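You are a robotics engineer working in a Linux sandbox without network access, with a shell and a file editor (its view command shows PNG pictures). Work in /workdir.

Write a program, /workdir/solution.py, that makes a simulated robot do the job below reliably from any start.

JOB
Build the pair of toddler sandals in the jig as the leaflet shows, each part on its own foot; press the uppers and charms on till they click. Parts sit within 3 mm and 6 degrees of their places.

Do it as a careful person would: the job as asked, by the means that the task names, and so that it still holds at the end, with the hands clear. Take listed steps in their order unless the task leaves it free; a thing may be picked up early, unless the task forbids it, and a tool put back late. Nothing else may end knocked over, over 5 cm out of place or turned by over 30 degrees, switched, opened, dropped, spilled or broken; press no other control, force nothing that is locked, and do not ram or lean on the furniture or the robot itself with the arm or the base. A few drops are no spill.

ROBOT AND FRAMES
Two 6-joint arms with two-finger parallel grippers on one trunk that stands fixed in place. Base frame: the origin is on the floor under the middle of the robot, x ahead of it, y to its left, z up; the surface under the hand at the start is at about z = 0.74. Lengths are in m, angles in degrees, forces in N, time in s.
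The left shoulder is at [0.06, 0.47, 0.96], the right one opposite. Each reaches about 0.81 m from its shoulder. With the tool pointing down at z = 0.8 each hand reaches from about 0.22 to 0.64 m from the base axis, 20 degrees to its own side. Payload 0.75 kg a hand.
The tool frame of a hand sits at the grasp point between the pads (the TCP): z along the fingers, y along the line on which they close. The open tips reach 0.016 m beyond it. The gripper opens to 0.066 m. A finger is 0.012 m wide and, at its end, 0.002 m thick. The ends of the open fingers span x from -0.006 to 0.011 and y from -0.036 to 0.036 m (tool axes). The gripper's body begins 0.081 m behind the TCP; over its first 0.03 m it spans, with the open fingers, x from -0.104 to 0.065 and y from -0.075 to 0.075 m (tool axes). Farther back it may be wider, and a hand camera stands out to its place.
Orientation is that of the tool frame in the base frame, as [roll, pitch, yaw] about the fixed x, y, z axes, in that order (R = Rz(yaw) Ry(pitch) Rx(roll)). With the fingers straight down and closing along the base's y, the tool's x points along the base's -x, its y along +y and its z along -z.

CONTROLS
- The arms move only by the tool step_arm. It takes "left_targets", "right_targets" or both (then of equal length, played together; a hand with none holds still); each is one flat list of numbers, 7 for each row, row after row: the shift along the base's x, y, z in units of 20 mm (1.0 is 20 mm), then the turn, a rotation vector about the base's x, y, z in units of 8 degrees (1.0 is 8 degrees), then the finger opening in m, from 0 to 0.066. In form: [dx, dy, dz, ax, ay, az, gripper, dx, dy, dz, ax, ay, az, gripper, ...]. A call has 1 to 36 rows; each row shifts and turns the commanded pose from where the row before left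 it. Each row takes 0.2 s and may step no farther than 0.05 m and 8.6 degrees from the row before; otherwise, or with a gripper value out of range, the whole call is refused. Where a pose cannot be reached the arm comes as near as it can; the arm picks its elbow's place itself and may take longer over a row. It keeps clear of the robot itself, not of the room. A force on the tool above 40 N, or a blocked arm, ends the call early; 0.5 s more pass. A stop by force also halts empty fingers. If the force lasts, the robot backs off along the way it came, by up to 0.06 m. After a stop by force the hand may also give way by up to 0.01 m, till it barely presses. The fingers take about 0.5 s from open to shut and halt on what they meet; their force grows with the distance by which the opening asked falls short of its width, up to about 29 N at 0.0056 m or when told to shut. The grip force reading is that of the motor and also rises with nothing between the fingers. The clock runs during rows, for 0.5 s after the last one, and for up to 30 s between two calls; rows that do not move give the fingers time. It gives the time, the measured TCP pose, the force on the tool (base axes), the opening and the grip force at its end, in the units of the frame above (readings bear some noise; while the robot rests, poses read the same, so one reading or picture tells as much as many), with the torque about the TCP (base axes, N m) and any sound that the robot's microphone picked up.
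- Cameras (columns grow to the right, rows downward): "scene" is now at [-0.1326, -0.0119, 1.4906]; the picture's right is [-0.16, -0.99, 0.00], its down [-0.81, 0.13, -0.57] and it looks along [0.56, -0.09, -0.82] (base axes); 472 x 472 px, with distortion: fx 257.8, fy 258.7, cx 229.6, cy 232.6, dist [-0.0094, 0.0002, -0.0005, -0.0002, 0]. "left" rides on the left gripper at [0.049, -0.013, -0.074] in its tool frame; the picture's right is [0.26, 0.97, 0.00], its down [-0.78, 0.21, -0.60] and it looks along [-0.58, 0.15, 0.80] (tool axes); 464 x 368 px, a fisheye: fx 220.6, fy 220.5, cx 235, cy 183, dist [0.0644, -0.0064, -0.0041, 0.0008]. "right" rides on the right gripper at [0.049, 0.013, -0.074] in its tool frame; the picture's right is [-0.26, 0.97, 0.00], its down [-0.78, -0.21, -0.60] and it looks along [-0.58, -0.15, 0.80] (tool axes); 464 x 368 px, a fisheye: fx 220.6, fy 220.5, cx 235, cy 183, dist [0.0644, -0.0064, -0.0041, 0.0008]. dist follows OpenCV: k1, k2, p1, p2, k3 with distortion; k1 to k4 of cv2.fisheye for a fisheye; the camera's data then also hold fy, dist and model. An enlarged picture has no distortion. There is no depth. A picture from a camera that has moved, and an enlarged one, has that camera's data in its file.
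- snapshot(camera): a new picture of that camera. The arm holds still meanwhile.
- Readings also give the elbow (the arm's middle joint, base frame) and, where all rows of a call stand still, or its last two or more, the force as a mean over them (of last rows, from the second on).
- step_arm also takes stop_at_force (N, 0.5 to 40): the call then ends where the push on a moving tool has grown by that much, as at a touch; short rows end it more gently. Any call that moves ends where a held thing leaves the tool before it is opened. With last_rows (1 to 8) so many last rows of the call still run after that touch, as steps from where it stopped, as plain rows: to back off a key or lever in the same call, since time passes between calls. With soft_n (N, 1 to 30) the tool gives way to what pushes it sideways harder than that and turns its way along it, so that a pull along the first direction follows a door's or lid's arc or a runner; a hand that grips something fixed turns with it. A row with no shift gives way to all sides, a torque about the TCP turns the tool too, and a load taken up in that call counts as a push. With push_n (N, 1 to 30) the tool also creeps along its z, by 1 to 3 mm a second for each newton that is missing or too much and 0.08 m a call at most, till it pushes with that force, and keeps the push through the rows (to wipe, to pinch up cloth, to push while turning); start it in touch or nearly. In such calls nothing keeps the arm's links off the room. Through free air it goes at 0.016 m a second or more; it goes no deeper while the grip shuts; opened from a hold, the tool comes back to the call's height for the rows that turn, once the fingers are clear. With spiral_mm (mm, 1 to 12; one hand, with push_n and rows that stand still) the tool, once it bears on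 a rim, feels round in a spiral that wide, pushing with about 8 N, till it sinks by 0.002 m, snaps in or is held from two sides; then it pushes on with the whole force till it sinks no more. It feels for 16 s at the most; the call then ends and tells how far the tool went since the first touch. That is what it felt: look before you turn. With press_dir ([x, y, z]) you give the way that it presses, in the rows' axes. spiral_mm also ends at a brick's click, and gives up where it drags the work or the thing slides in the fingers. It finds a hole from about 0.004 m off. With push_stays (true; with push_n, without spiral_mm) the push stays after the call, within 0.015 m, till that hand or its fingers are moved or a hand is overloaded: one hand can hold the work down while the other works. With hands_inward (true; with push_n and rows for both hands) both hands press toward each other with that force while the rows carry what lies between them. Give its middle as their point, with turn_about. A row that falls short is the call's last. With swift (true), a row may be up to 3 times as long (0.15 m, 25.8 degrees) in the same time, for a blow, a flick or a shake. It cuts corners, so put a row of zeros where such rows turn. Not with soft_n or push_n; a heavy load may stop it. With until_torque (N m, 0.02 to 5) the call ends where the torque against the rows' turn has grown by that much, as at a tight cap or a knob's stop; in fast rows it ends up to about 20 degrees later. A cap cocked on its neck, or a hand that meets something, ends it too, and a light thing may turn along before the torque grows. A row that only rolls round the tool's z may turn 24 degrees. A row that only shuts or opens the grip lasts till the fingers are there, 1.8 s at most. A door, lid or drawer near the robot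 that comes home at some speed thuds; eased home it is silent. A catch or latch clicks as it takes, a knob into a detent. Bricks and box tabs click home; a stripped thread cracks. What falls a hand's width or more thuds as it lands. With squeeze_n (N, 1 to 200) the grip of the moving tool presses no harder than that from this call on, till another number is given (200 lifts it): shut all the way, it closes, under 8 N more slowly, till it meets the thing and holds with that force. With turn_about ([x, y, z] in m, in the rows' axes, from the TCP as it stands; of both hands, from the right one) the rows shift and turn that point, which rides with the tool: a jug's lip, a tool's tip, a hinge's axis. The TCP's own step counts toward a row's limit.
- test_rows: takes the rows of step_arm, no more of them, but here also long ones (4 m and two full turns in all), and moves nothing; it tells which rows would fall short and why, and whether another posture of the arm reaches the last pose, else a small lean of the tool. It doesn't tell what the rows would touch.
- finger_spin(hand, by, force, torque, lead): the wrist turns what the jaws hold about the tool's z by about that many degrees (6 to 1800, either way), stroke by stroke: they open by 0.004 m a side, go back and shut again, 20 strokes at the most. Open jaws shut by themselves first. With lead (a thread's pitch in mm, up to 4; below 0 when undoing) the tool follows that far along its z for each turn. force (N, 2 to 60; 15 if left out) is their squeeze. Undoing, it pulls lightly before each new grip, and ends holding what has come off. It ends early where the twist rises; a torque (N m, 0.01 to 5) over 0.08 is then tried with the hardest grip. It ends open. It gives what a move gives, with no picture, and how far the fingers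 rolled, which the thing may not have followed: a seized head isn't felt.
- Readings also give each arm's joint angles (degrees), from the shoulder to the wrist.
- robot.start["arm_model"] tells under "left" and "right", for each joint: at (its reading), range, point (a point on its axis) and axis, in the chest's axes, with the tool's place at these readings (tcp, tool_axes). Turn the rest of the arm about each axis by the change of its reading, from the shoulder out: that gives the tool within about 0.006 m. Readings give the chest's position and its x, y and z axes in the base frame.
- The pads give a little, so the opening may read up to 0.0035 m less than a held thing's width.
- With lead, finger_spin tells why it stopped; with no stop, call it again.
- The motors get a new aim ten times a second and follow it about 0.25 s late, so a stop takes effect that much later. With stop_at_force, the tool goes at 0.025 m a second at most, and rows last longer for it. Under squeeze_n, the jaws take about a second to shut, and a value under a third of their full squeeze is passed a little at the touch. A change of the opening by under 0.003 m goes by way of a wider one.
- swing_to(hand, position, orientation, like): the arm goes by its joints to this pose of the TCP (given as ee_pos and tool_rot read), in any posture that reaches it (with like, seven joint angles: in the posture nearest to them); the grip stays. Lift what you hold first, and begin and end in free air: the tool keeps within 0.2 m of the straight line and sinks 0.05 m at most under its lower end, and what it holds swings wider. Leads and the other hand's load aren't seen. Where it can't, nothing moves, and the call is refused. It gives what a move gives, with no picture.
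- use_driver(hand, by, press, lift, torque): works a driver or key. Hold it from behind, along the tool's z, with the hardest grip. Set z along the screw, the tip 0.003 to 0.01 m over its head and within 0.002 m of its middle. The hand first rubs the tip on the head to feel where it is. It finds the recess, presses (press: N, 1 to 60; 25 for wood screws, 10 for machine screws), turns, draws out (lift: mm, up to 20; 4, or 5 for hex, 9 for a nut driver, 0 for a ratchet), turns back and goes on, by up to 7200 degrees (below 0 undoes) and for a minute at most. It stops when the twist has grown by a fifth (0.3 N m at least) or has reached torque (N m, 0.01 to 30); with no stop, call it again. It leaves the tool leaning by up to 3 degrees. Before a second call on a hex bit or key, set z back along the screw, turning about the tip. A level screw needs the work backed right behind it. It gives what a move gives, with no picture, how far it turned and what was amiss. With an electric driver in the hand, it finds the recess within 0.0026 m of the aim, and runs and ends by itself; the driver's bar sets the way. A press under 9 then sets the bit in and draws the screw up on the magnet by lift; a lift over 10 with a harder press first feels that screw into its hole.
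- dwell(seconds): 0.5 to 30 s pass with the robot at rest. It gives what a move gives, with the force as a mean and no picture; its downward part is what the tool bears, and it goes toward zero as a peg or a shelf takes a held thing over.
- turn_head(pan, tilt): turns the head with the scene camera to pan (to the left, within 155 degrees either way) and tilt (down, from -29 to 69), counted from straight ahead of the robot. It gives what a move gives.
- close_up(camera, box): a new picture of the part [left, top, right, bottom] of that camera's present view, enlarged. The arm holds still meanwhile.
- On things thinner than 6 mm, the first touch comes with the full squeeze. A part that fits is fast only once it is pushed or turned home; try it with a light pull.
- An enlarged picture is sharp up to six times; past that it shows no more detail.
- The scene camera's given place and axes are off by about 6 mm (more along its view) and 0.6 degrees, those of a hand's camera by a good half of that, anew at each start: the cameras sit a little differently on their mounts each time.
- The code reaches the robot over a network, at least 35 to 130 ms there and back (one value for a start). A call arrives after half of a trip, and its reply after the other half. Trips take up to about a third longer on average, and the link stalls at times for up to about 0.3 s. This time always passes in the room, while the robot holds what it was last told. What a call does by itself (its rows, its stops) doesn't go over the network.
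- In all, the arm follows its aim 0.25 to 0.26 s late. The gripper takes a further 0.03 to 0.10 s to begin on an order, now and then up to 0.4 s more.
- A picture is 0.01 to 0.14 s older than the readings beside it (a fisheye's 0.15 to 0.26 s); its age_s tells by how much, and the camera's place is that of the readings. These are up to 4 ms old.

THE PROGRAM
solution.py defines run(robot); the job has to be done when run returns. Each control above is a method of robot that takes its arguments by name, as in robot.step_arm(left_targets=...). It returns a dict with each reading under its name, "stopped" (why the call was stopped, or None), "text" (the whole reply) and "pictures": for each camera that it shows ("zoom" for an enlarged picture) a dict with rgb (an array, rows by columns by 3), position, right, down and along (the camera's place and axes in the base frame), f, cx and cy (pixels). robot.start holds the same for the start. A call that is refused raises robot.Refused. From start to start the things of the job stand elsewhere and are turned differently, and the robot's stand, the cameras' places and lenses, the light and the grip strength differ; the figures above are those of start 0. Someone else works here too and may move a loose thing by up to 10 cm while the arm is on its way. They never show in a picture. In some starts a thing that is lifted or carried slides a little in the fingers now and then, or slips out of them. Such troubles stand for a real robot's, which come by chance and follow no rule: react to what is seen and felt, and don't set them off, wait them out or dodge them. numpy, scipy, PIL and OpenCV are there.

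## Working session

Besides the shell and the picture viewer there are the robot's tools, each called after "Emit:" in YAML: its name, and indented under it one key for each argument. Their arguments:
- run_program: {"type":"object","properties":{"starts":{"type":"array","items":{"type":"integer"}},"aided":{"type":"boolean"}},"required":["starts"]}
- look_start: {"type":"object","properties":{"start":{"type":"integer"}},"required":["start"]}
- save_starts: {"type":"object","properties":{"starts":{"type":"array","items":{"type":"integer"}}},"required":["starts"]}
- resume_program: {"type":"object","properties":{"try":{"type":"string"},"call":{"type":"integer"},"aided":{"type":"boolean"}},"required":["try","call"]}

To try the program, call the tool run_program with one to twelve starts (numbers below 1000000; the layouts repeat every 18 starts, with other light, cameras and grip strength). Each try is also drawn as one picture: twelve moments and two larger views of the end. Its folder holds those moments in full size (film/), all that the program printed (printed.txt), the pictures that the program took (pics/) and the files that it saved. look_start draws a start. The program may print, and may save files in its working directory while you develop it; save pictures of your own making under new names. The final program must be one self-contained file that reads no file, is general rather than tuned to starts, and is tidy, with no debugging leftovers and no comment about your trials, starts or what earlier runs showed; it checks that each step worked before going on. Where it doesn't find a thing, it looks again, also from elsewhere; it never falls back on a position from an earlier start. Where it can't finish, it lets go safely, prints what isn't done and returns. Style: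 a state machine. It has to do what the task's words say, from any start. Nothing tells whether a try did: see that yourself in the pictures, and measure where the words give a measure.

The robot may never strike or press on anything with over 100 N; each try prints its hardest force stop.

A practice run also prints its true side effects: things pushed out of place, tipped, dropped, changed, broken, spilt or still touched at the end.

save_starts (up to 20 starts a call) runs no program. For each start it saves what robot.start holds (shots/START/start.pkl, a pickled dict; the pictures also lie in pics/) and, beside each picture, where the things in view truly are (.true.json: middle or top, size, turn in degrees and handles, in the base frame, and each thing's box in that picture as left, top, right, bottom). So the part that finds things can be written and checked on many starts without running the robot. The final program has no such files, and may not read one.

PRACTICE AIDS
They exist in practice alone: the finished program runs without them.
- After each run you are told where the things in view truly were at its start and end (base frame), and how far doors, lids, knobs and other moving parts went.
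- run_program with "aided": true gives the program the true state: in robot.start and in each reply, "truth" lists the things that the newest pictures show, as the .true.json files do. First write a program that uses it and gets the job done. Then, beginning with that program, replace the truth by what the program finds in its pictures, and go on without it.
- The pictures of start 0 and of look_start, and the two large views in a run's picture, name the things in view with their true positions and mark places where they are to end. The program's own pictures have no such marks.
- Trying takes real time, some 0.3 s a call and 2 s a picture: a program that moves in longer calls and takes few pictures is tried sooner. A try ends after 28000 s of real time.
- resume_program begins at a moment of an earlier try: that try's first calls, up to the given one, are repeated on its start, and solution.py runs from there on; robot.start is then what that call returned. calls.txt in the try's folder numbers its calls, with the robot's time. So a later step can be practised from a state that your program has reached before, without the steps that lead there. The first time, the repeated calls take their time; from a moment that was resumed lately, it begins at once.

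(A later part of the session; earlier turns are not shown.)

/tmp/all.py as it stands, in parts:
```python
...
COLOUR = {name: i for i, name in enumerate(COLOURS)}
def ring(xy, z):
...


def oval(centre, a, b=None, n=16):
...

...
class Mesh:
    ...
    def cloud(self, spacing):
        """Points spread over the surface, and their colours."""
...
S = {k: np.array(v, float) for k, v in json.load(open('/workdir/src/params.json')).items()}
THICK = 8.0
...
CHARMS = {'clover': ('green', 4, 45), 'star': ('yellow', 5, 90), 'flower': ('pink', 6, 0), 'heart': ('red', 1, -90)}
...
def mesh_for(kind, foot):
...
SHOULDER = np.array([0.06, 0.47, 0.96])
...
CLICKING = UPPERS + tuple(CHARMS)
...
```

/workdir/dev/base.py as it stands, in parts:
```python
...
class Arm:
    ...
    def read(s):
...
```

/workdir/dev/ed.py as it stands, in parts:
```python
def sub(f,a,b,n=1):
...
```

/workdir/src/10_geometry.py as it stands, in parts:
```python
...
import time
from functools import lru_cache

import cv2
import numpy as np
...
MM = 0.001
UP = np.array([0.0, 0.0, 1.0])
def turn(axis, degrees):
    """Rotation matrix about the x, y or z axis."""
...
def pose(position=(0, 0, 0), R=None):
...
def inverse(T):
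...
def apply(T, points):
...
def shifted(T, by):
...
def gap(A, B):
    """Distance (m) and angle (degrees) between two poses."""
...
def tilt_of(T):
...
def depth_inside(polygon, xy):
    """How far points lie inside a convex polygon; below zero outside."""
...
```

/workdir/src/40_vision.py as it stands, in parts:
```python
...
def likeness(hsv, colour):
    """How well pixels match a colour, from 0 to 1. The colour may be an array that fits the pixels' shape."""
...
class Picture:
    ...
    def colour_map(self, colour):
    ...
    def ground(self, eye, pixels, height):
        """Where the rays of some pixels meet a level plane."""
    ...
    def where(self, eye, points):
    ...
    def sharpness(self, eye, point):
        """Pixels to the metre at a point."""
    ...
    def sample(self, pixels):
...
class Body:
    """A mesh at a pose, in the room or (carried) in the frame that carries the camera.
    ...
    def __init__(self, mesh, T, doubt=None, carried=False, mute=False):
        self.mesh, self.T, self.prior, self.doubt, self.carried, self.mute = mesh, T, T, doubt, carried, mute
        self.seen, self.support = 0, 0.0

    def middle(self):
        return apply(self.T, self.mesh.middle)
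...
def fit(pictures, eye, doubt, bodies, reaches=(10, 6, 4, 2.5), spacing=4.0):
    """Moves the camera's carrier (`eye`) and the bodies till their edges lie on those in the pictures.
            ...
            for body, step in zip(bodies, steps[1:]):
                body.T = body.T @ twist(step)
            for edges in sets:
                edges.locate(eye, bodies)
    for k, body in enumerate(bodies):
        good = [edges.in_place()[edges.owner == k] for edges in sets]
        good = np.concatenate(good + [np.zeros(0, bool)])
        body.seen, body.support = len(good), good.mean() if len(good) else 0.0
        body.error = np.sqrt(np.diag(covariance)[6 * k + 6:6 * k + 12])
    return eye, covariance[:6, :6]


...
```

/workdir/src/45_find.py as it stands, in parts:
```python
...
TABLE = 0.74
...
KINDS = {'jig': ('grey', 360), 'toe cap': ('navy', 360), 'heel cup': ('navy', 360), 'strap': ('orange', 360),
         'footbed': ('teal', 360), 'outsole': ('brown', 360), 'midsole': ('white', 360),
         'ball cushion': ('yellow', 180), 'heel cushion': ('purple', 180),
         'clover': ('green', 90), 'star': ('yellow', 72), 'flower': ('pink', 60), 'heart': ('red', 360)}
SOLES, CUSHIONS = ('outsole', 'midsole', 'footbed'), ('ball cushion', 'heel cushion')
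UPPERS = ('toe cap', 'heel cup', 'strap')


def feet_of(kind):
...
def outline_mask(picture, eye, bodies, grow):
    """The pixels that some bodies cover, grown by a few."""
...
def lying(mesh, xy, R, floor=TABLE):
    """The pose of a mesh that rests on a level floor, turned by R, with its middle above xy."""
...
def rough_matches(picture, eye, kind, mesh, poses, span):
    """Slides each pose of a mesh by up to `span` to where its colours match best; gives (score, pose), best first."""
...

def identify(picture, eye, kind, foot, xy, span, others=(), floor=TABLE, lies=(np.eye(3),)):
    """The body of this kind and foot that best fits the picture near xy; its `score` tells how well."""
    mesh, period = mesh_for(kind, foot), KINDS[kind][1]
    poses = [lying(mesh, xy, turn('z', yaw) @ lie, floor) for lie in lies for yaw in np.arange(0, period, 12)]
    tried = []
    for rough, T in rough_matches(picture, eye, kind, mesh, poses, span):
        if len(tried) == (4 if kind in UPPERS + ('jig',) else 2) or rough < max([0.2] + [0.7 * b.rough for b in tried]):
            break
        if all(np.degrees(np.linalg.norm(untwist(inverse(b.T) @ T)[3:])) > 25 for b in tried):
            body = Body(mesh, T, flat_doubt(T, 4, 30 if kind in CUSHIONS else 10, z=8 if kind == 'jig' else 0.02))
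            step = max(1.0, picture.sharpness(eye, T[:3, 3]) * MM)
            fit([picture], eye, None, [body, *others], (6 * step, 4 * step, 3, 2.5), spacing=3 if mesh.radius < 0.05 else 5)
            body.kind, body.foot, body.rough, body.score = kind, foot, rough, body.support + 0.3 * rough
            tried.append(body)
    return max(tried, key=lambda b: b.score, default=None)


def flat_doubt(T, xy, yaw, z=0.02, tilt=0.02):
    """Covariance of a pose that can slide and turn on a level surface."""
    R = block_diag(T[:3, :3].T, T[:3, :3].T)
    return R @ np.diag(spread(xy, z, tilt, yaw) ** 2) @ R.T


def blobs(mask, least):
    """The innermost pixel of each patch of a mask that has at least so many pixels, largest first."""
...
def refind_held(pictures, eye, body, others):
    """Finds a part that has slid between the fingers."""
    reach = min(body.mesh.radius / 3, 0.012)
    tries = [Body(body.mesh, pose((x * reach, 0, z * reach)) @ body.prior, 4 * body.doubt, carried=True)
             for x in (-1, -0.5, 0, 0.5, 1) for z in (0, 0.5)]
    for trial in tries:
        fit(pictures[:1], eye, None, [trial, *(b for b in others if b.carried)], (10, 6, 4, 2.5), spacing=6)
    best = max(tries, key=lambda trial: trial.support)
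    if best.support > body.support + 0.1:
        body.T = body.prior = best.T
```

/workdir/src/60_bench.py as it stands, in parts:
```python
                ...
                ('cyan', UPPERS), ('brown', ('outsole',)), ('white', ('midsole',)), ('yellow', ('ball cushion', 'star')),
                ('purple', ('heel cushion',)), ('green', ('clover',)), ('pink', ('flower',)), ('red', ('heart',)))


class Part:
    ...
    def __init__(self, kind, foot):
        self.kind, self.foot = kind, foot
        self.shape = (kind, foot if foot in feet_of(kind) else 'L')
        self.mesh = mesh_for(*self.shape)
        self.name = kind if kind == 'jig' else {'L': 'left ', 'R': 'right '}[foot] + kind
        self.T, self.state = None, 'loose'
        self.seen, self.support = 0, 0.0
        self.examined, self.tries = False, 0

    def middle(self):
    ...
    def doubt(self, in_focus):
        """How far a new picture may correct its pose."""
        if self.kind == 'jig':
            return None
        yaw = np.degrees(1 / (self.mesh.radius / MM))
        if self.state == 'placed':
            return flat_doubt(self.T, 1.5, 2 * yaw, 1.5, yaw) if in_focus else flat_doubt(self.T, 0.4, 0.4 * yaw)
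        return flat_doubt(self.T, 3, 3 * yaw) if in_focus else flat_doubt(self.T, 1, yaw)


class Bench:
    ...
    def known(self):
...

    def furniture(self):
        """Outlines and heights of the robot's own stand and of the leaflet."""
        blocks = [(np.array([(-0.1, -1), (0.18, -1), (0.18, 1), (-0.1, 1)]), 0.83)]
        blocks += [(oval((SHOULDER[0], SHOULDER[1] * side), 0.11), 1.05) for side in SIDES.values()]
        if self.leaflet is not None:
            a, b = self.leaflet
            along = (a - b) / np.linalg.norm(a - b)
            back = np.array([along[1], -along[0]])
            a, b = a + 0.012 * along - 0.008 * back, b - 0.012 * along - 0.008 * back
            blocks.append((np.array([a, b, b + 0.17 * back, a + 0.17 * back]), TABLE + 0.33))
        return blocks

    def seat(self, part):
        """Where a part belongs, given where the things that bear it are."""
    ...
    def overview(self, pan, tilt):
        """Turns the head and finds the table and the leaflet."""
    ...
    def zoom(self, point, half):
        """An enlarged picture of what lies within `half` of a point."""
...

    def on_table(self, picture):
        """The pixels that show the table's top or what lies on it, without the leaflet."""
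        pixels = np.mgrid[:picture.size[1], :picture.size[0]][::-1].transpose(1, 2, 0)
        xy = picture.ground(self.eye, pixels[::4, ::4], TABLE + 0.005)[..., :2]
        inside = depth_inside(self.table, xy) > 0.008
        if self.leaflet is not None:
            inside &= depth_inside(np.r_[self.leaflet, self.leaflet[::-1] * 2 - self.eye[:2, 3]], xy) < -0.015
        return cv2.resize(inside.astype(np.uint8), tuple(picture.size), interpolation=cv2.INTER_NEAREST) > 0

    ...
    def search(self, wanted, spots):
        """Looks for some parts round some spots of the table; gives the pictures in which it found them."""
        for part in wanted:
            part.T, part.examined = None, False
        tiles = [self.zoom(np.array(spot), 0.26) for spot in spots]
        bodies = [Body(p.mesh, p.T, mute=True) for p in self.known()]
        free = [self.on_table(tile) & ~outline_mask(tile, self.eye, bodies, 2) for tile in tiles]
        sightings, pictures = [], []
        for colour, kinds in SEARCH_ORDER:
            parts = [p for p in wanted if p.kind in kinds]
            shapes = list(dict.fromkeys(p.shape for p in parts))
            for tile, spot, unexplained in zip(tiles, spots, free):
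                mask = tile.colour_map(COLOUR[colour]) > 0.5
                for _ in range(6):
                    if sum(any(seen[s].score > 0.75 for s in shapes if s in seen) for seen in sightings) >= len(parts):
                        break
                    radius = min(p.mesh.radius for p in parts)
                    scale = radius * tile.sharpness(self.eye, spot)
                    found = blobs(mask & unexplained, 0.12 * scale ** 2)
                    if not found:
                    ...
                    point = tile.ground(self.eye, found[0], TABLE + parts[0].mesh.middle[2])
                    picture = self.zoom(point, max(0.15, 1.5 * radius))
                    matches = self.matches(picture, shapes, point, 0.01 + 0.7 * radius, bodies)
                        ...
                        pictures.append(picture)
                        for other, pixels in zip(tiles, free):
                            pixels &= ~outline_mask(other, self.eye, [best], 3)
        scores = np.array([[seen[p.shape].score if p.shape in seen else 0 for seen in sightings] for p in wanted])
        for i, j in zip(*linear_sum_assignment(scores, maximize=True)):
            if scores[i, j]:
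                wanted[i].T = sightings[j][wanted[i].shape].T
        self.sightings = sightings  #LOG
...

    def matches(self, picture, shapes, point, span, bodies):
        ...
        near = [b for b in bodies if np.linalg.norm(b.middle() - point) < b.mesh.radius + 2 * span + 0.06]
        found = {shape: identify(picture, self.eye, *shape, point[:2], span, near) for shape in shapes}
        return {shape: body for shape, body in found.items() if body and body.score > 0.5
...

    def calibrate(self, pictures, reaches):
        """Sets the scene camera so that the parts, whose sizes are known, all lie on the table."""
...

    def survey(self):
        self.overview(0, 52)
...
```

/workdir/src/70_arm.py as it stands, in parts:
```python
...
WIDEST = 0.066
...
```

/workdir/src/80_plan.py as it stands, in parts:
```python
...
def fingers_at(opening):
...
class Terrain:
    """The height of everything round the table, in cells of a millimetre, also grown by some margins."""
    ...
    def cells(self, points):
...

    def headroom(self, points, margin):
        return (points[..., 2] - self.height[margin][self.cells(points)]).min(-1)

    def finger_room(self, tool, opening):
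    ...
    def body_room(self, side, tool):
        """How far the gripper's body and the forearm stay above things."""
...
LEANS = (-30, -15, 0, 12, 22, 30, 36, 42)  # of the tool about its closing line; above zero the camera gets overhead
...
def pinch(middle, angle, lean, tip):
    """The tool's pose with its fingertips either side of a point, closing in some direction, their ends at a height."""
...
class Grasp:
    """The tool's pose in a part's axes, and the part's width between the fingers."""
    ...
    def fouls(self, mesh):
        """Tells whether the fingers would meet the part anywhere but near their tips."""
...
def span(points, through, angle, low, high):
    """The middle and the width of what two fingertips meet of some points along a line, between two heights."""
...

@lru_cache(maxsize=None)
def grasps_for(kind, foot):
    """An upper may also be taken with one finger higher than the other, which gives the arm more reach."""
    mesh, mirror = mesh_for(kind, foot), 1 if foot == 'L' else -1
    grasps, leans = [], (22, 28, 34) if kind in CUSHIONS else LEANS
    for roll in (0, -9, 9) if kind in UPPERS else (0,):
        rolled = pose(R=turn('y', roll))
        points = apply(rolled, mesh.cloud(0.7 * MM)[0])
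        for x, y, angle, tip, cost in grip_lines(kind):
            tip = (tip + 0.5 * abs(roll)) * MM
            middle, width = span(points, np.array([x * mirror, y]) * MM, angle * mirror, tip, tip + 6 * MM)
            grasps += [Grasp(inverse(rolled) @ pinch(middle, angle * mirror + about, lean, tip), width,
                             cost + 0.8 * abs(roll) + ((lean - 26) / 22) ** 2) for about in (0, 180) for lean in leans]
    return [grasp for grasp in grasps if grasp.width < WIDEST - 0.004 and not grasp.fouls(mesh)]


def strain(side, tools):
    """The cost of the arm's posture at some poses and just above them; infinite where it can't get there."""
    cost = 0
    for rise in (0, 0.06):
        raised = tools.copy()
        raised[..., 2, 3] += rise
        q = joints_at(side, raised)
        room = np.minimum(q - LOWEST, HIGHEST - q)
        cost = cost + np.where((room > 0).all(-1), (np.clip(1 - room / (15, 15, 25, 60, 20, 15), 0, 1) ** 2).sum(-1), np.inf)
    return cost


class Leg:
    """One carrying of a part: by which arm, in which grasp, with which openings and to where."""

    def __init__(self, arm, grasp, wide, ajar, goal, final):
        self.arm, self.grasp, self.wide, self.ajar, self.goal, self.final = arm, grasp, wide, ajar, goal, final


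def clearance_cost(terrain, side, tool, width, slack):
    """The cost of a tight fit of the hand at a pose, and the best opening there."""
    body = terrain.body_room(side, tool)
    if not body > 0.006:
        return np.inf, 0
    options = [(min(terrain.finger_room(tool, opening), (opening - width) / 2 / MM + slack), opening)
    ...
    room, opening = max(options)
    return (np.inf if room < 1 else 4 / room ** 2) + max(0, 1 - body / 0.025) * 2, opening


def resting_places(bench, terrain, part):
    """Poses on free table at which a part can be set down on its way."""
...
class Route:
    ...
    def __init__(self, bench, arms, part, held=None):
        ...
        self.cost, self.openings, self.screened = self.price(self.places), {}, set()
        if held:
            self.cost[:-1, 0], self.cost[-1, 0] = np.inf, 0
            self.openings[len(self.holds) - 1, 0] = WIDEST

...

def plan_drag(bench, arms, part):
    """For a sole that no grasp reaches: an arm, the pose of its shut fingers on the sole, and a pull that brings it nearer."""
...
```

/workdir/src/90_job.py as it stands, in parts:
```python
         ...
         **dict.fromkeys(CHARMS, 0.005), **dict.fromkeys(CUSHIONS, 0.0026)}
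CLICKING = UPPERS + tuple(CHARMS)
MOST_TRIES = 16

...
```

```bash
cd /workdir; cat > /tmp/e2.py <<'EOF'
exec(open('/workdir/dev/ed.py').read())
F='/workdir/src/45_find.py'
s=open(F).read()
a=s.index('def identify('); b=s.index('def flat_doubt(')
s=s[:a]+'''@lru_cache(maxsize=None)
def toppled_lies(kind, foot):
    """The turns in which a part can come to rest on its side or back: those in which its weight is lowest."""
    mesh, k = mesh_for(kind, foot), np.arange(1500) + 0.5
    z = 1 - k / 750
    ups = ring(np.sqrt(1 - z * z)[:, None] * np.c_[np.cos(2.39996 * k), np.sin(2.39996 * k)], z)
    centre = mesh.cloud(1.5 * MM)[0].mean(0) if kind in UPPERS else mesh.middle
    height = ((centre - mesh.vertices) @ ups.T).max(0)
    rests = height <= np.where(ups @ ups.T > np.cos(np.radians(15)), height, np.inf).min(1)
    rests &= (z < 0.7) & ((z > -0.7) | (kind in UPPERS)) & (kind not in SOLES)
    return [Rotation.align_vectors([UP], [up])[0].as_matrix() for up in ups[rests]]


def rests_seen_as(mesh, T, picture, eye, terrain):
    """Bodies that a picture shows like a mesh at T: flat on what is lowest or highest under it, or aslant between."""
    middle, points = apply(T, mesh.middle), apply(T, mesh.cloud(2 * MM)[0])
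    sight = (eye @ picture.mount)[:3, 3] - middle
    low, high = np.percentile(terrain.under(points), (15, 99.5))
    guesses = [(low, 0.02, 8 * (tilt_of(T) > 1) + 0.02)]
    if high - low > 3 * MM:
        guesses += [(high, *guesses[0][1:]), ((low + high) / 2, (high - low) / 2 / MM, 15)]
    bodies = []
    for floor, z, tilt in guesses:
        guess = shifted(T, sight / sight[2] * (floor - points[:, 2].min()))
        bodies.append(Body(mesh, guess, flat_doubt(guess, 4, 15, z + tilt / 4, tilt)))
        bodies[-1].askew = tilt > 1
    return bodies


def identify(picture, eye, kind, foot, point, span, others=(), terrain=None):
    """The body of this kind and foot that best fits the picture near a point; its `score` tells how well.

    It lies upright on the table, or, given the terrain, in any way and on anything."""
    mesh, floor = mesh_for(kind, foot), TABLE
    turns = [turn('z', yaw) for yaw in range(0, KINDS[kind][1], 12)]
    if terrain:
        turns += [turn('z', yaw) @ lie for lie in toppled_lies(kind, foot) for yaw in range(0, 360, 12)]
        floor = np.median(terrain.under(ring(oval(point[:2], mesh.radius / 2), 0)))
        point = picture.ground(eye, picture.where(eye, point), floor + mesh.middle[2])
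    most = (4 if kind in UPPERS + ('jig',) else 2) * (2 if terrain else 1)
    starts, tried = [], []
    for rough, T in rough_matches(picture, eye, kind, mesh, [lying(mesh, point, R, floor) for R in turns], span):
        if len(starts) == most or rough < max([0.2] + [0.7 * b.rough for b in tried]):
            break
        if all(gap(other, T)[1] > 25 for other in starts):
            doubt = flat_doubt(T, 4, 30 if kind in CUSHIONS else 10, z=8 if kind == 'jig' else 0.02)
            step = max(1.0, picture.sharpness(eye, T[:3, 3]) * MM)
            for body in rests_seen_as(mesh, T, picture, eye, terrain) if terrain else [Body(mesh, T, doubt)]:
                fit([picture], eye, None, [body, *others], (6 * step, 4 * step, 3, 2.5), spacing=3 if mesh.radius < 0.05 else 5)
                body.rough, body.score = rough, body.support + 0.3 * rough - 0.05 * body.askew
                tried.append(body)
            starts.append(body.T)
    return max(tried, key=lambda b: b.score, default=None)


def colours_round(picture, eye, T, loop):
    """The colours that a picture shows along a loop (mm) on top of a flat part."""
    return picture.sample(picture.where(eye, apply(T, ring(loop, THICK) * MM))[None])


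def face_down(picture, eye, T):
    """Tells whether a charm shows its socket, which makes a dark spot in its middle."""
    spot, face = (colours_round(picture, eye, T, oval((0, 0), radius)).mean() for radius in (1.5, 4.5))
    print('      face_down', spot / face)  #LOG
    return spot < 0.85 * face


def overlap(picture, eye, kind, seat):
    """The shares of its hole and of the hole's rim that a cushion covers, and the side on which it covers the rim."""
    hole = S[kind.replace('cushion', 'hole')][2:]
    inner, rim = oval((0, 0), *(hole - 5), n=48), oval((0, 0), *(hole + 0.8), n=48)
    covers = [likeness(cv2.cvtColor(colours_round(picture, eye, seat, loop), cv2.COLOR_RGB2HSV)[0], COLOUR[KINDS[kind][0]])
              for loop in (inner, rim)]
    side = seat[:3, :2] @ (covers[1] @ rim)
    return covers[0].mean(), covers[1].mean(), side / max(np.linalg.norm(side), 1e-9)


'''+s[b:]
open(F,'w').write(s)
sub(F,'''    tries = [Body(body.mesh, pose((x * reach, 0, z * reach)) @ body.prior, 4 * body.doubt, carried=True)
             for x in (-1, -0.5, 0, 0.5, 1) for z in (0, 0.5)]
''','''    moves = [pose((x * reach, 0, z * reach)) for x in (-1, -0.5, 0, 0.5, 1) for z in (0, 0.5)]
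    moves += [pose((0, 0, 0.012), turn('y', angle)) @ pose((0, 0, -0.012)) for angle in (-30, -15, 15, 30) if body.mesh.radius > SMALL]
    tries = [Body(body.mesh, move @ body.prior, 4 * body.doubt, carried=True) for move in moves]
''')
sub(F,'''UPPERS = ('toe cap', 'heel cup', 'strap')
''','''UPPERS = ('toe cap', 'heel cup', 'strap')
SMALL = 0.02  # the radius below which a part needs an enlarged picture
''')
sub('40_vision.py','''        self.seen, self.support = 0, 0.0

    def middle''','''        self.seen, self.support, self.askew = 0, 0.0, False

    def middle''')
sub('40_vision.py','''        body.error = np.sqrt(np.diag(covariance)[6 * k + 6:6 * k + 12])
''','')

B='60_bench.py'
sub(B,'''                ('purple', ('heel cushion',)), ('green', ('clover',)), ('pink', ('flower',)), ('red', ('heart',)))
''','''                ('purple', ('heel cushion',)), ('green', ('clover',)), ('pink', ('flower',)), ('red', ('heart',)))
CONFUSABLE = ({'teal', 'cyan'}, {'brown', 'orange'}, {'orange', 'red'}, {'red', 'pink'})
''')
sub(B,'''        self.T, self.state = None, 'loose'
        self.seen, self.support = 0, 0.0
        self.examined, self.tries = False, 0
''','''        self.colours = {KINDS[kind][0], 'cyan'} if kind in UPPERS else {KINDS[kind][0]}
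        self.small = self.mesh.radius < SMALL
        self.T, self.state, self.support = None, 'loose', 0.0
        self.examined = False  # a hand's camera has told its foot and its lie
        self.fallen = False  # it may lie in any way and on anything
        self.askew = False  # it doesn't lie level
        self.last_seen = None
        self.tries = self.misses = self.faults = 0
        self.shunned = []  # the holds in which it wouldn't go home
''')
sub(B,'''        return flat_doubt(self.T, 3, 3 * yaw) if in_focus else flat_doubt(self.T, 1, yaw)
''','''        if in_focus:
            return flat_doubt(self.T, 3, 3 * yaw, 3, 2 * yaw) if self.askew else flat_doubt(self.T, 3, 3 * yaw)
        return flat_doubt(self.T, 1, yaw)
''')
sub(B,'''    def furniture(self):''','''    def fastened(self):
        return [p for p in self.parts if p.state == 'placed' and p.kind in CLICKING]

    def screens(self, point, reach, without=None):
        """Bodies for the known things round a point, to tell what they hide."""
        return [Body(p.mesh, p.T, mute=True) for p in self.known()
                if p is not without and np.linalg.norm(p.middle() - point) < p.mesh.radius + reach]

    def furniture(self):''')
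sub('45_find.py','''SMALL = 0.02''','''CLICKING = UPPERS + tuple(CHARMS)
SMALL = 0.02''')
s=open('/workdir/src/60_bench.py').read()
a=s.index('    def on_table('); b=s.index('        bodies = [Body(p.mesh, p.T, mute=True) for p in self.known()]\n        free')
s=s[:a]+'''    def on_table(self, picture, eye):
        """The pixels that show the table's top or what lies on it, without the leaflet."""
        pixels = np.mgrid[:picture.size[1], :picture.size[0]][::-1].transpose(1, 2, 0)
        xy = picture.ground(eye, pixels[::4, ::4], TABLE + 0.005)[..., :2]
        inside = depth_inside(self.table, xy) > 0.008
        if self.leaflet is not None:
            inside &= depth_inside(np.r_[self.leaflet, self.leaflet[::-1] * 2 - (eye @ picture.mount)[:2, 3]], xy) < -0.015
        return cv2.resize(inside.astype(np.uint8), tuple(picture.size), interpolation=cv2.INTER_NEAREST) > 0

    def tiles(self, which=slice(None)):
        """Enlarged pictures that cover the table, each with the spot in its middle."""
        along = np.linspace(self.table[:, 1].min() + 0.17, self.table[:, 1].max() - 0.17, 4)
        spots = [np.array([self.table[:, 0].mean() - 0.06, y, TABLE]) for y in along[which]]
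        return [(self.zoom(spot, 0.26), spot) for spot in spots]

    def refresh(self, tiles):
        """Searches for the loose parts that are missing or no longer where they were."""
        for part in self.known():
            if part.state == 'loose' and part is not self.jig:
                tile, _ = min(tiles, key=lambda tile: abs(tile[1][1] - part.middle()[1]))
                body = Body(part.mesh, part.T, part.doubt(True))
                fit([tile], self.eye, None, [body, *self.screens(body.middle(), 0.1, part)], (5, 3, 2.5), spacing=3)
                print('      refresh', part.name, round(body.support, 2), body.seen, np.round((body.T - part.T)[:2, 3] / MM, 1))  #LOG
                if body.support < 0.5:
                    part.T = None
        self.search([p for p in self.parts if p.T is None], tiles)

    def traces(self, picture, eye, part):
        """Points at which a picture shows a colour of a part where nothing known has it; the largest patches first."""
        mask = np.zeros(picture.size[::-1], bool)
        for colour in part.colours:
            alike = {colour}.union(*(pair for pair in CONFUSABLE if colour in pair))
            bodies = [Body(p.mesh, p.T) for p in self.known() if p.colours & alike]
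            mask |= (picture.colour_map(COLOUR[colour]) > 0.5) & ~outline_mask(picture, eye, bodies, 4)
        mask = cv2.morphologyEx((mask & self.on_table(picture, eye)).astype(np.uint8), cv2.MORPH_OPEN, np.ones((3, 3), np.uint8))
        scale = part.mesh.radius * picture.sharpness(eye, picture.ground(eye, picture.centre, TABLE))
        return [picture.ground(eye, pixel, TABLE + part.mesh.middle[2]) for pixel in blobs(mask, 0.05 * scale ** 2)[:2]]

    def search(self, wanted, tiles):
        """Looks for some parts that lie upright on the table; gives the pictures in which it found them."""
        for part in wanted:
            part.T, part.examined, part.askew = None, False, False
'''+s[b:]
open('/workdir/src/60_bench.py','w').write(s)
sub(B,"free = [self.on_table(tile) & ~outline_mask(tile, self.eye, bodies, 2) for tile in tiles]","free = [self.on_table(tile, self.eye) & ~outline_mask(tile, self.eye, bodies, 2) for tile, _ in tiles]")
sub(B,"for tile, spot, unexplained in zip(tiles, spots, free):","for (tile, spot), unexplained in zip(tiles, free):")
sub(B,"for other, pixels in zip(tiles, free):","for (other, _), pixels in zip(tiles, free):")
sub(B,'''        scores = np.array([[seen[p.shape].score if p.shape in seen else 0 for seen in sightings] for p in wanted])
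        for i, j in zip(*linear_sum_assignment(scores, maximize=True)):
            if scores[i, j]:
''','''        scores = np.array([[seen[p.shape].score if p.shape in seen else 0 for seen in sightings] for p in wanted], ndmin=2)
        for i, j in zip(*linear_sum_assignment(scores, maximize=True)):
            if scores[i, j] > 0.75 * wanted[i].fallen:
''')
sub(B,"identify(picture, self.eye, *shape, point[:2], span, near)","identify(picture, self.eye, *shape, point, span, near)")
s=open('/workdir/src/60_bench.py').read()
a=s.index('    def survey(self):')
s=s[:a]+'''    def survey(self, pan, tilt):
        """Finds the table, the jig and the parts with the head turned one way; tells whether the jig is in view."""
        self.overview(pan, tilt)
        if self.table is None:
            return False
        pictures = self.search([self.jig], self.tiles(slice(1, 3))) or self.search([self.jig], self.tiles())
        if self.jig.T is None:
            return False
        self.calibrate(pictures, (12, 8, 5, 3, 2.5))
        pictures = self.search(self.parts, self.tiles())
        self.calibrate(pictures[::2], (4, 3, 2.5, 2.5))
        return True
'''
open('/workdir/src/60_bench.py','w').write(s)

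P='80_plan.py'
sub(P,'''    def headroom(self, points, margin):
        return (points[..., 2] - self.height[margin][self.cells(points)]).min(-1)
''','''    def under(self, points, margin=1):
        return self.height[margin][self.cells(points)]

    def headroom(self, points, margin):
        return (points[..., 2] - self.under(points, margin)).min(-1)
''')
sub(P,"else 4 / room ** 2)","else 10 / room ** 2)")
sub(P,'''        self.arm, self.grasp, self.wide, self.ajar, self.goal, self.final = arm, grasp, wide, ajar, goal, final
''','''        self.arm, self.grasp, self.wide, self.ajar, self.goal, self.final = arm, grasp, wide, ajar, goal, final
        self.failures = 0
''')
sub(P,'''        if held:
            self.cost[:-1, 0]''','''        for shunned_arm, shunned_grasp in part.shunned:
            self.cost[[arm is shunned_arm and gap(grasp.T, shunned_grasp.T)[1] < 20 for arm, grasp in self.holds], 1:] += 9
        if held:
            self.cost[:-1, 0]''')
s=open('/workdir/src/80_plan.py').read()
a=s.index('def plan_drag(')
s=s[:a]+'''def plan_righting(bench, arms, part):
    """A leg that lays a fallen part on free table, turned as near upright as the hand can lean."""
    terrain, mesh = Terrain(bench, without=part), part.mesh
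    points = apply(part.T, mesh.cloud(0.7 * MM)[0])
    low, tall = points[:, 2].min(), np.ptp(points[:, 2])
    options = []
    for angle, tip in product(range(0, 360, 10), {low + max(1.5 * MM, share * tall - 4 * MM) for share in (0.25, 0.5)}):
        middle, width = span(points, part.middle()[:2], angle, tip, tip + 8 * MM)
        for lean, then in product((-42, -30, -15, 0, 15, 30, 42), repeat=2):
            swung = turn('z', angle - 90) @ turn('y', then - lean) @ turn('z', 90 - angle)
            tilt = tilt_of(swung @ part.T[:3, :3])
            if 0 < width < WIDEST - 0.004 and tilt < max(tilt_of(part.T) - 45, 20):
                cost = tilt / 10 + (abs(lean) + abs(then)) / 60 + width / 0.01 + abs(tip + 4 * MM - low - tall / 2) / 0.01
                options.append((cost, pinch(middle, angle, lean, tip), width, swung))
    spots = np.unique(np.round(resting_places(bench, terrain, part)[:, :2] @ np.r_[mesh.middle, 1], 3), axis=0)
    for _, tool, width, swung in sorted(options, key=lambda option: option[0]) if len(spots) else ():
        grasp = Grasp(inverse(part.T) @ tool, width)
        for arm in arms:
            if np.isfinite(strain(arm.side, tool)) and not grasp.fouls(mesh):
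                cost, wide = clearance_cost(terrain, arm.side, tool, width, 0)
                leg = np.isfinite(cost) and lay_down(terrain, arm, part, grasp, wide, swung, spots)
                if leg:
                    return leg
    return None


def lay_down(terrain, arm, part, grasp, wide, swung, spots):
    """The leg that ends with a part swung round on one of some spots, where the hand could also take it up as before."""
    goals, befores = (np.array([lying(part.mesh, xy, turn('z', yaw) @ R) for xy in spots for yaw in range(0, 360, 30)])
                      for R in (swung @ part.T[:3, :3], part.T[:3, :3]))
    goals[:, 2, 3] += max(0, TABLE + MM - apply(goals[0] @ grasp.T, fingers_at(grasp.width))[:, 2].min())
    cost = strain(arm.side, goals @ grasp.T) + np.minimum(strain(arm.side, befores @ grasp.T), 5)
    for k in np.argsort(cost)[:min(40, np.isfinite(cost).sum())]:
        extra, ajar = clearance_cost(terrain, arm.side, goals[k] @ grasp.T, grasp.width, 0)
        if extra < 2.5:
            leg = Leg(arm, grasp, wide, ajar, goals[k], False)
            leg.route = ['righting', arm.hand, round(tilt_of(part.T)), round(tilt_of(goals[k])), goals[k][:2, 3], cost[k], grasp.width]  #LOG
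            return leg
    return None


# ---------------------------------------------------------------- touches

def plan_touch(bench, arms, spots, pulls=lambda arm: [np.zeros(3)]):
    """An arm, a pose of its shut fingertips on one of some spots, and one of the pulls that it may make from there.

    `spots` are pairs of a point and a cost; `pulls` gives them for an arm, and the one that leads most to it is best."""
    terrain, options = Terrain(bench), []
    poses = [(pinch(spot, angle, lean, spot[2]), cost + ((lean - 26) / 30) ** 2)
             for spot, cost in spots for angle in range(0, 360, 20) for lean in LEANS]
    tools, costs = map(np.array, zip(*poses))
    for arm in arms:
        inward = (SHOULDER * (1, arm.side, 1) - spots[0][0]) * (1, 1, 0)
        for pull in pulls(arm):
            cost = costs + strain(arm.side, tools) + strain(arm.side, pose(pull) @ tools) - 40 * pull @ inward / np.linalg.norm(inward)
            options += [(c, arm, tool, pull) for c, tool in zip(cost, tools) if np.isfinite(c)]
    for _, arm, tool, pull in sorted(options, key=lambda option: option[0]):
        if (terrain.headroom(apply(tool, fingers_at(0)), 3) > -MM
                and all(terrain.body_room(arm.side, shifted(tool, share * pull)) > 0.008 for share in (0, 0.3, 0.6, 1))):
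            return arm, tool, pull
    return None


def plan_drag(bench, arms, part):
    """A touch that draws a flat part over free table towards an arm."""
    others = Terrain(bench, without=part)
    outline = apply(part.T, part.mesh.cloud(8 * MM)[0]) * (1, 1, 0) + UP * (TABLE + MM)

    def pulls(arm):
        inward = (SHOULDER * (1, arm.side, 1) - part.middle()) * (1, 1, 0)
        for veer, length in product(range(-60, 61, 20), (0.04, 0.07, 0.1)):
            pull = turn('z', veer) @ inward * length / np.linalg.norm(inward)
            swept = np.concatenate([outline + share * pull for share in (0.3, 0.6, 1)])
            if others.headroom(swept, 12) > 0 and depth_inside(bench.table, swept[:, :2]).min() > 0.01:
                yield pull

    along = (6, 62, -10, -30, -72) if part.kind in SOLES else (0,)
    return plan_touch(bench, arms, [(apply(part.T, np.array([0, y, THICK]) * MM), abs(y) / 60) for y in along], pulls)
'''
open('/workdir/src/80_plan.py','w').write(s)
sub('10_geometry.py','from functools import lru_cache\n','from functools import lru_cache\nfrom itertools import product\n')
EOF
python3 /tmp/e2.py; grep -n "\.error\b\|\.kind, body.foot\|body\.kind\|\.seen" src/*.py dev/harness.py | head -20
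```

```text
src/40_vision.py:123:        self.seen, self.support, self.askew = 0, 0.0, False
src/40_vision.py:303:        body.seen, body.support = len(good), good.mean() if len(good) else 0.0
src/60_bench.py:143:                print('      refresh', part.name, round(body.support, 2), body.seen, np.round((body.T - part.T)[:2, 3] / MM, 1))  #LOG
src/90_job.py:85:            part.seen, part.support = body.seen, body.support
dev/harness.py:43:        msg=f"look#{s.nlook} {arm.hand} blur {blur:.1f} d {s.off(inverse(expected[0])@eye)} "+' '.join(f"{p.foot}{p.kind[:4]}:{b.support:.2f}/{b.seen}" for p,b in bodies.items() if b.seen>10 and p is not subject)
dev/harness.py:46:            if b.carried: msg+=f"\n      held {b.support:.2f}/{b.seen} moved {s.off(inverse(arm.hold)@b.T)} {s.vs_truth(subject,eye@b.T)}"
dev/harness.py:47:            else: msg+=f"\n      focus {b.support:.2f}/{b.seen} moved {s.off(inverse(subject.T)@b.T)} {s.vs_truth(subject,b.T)}"
```

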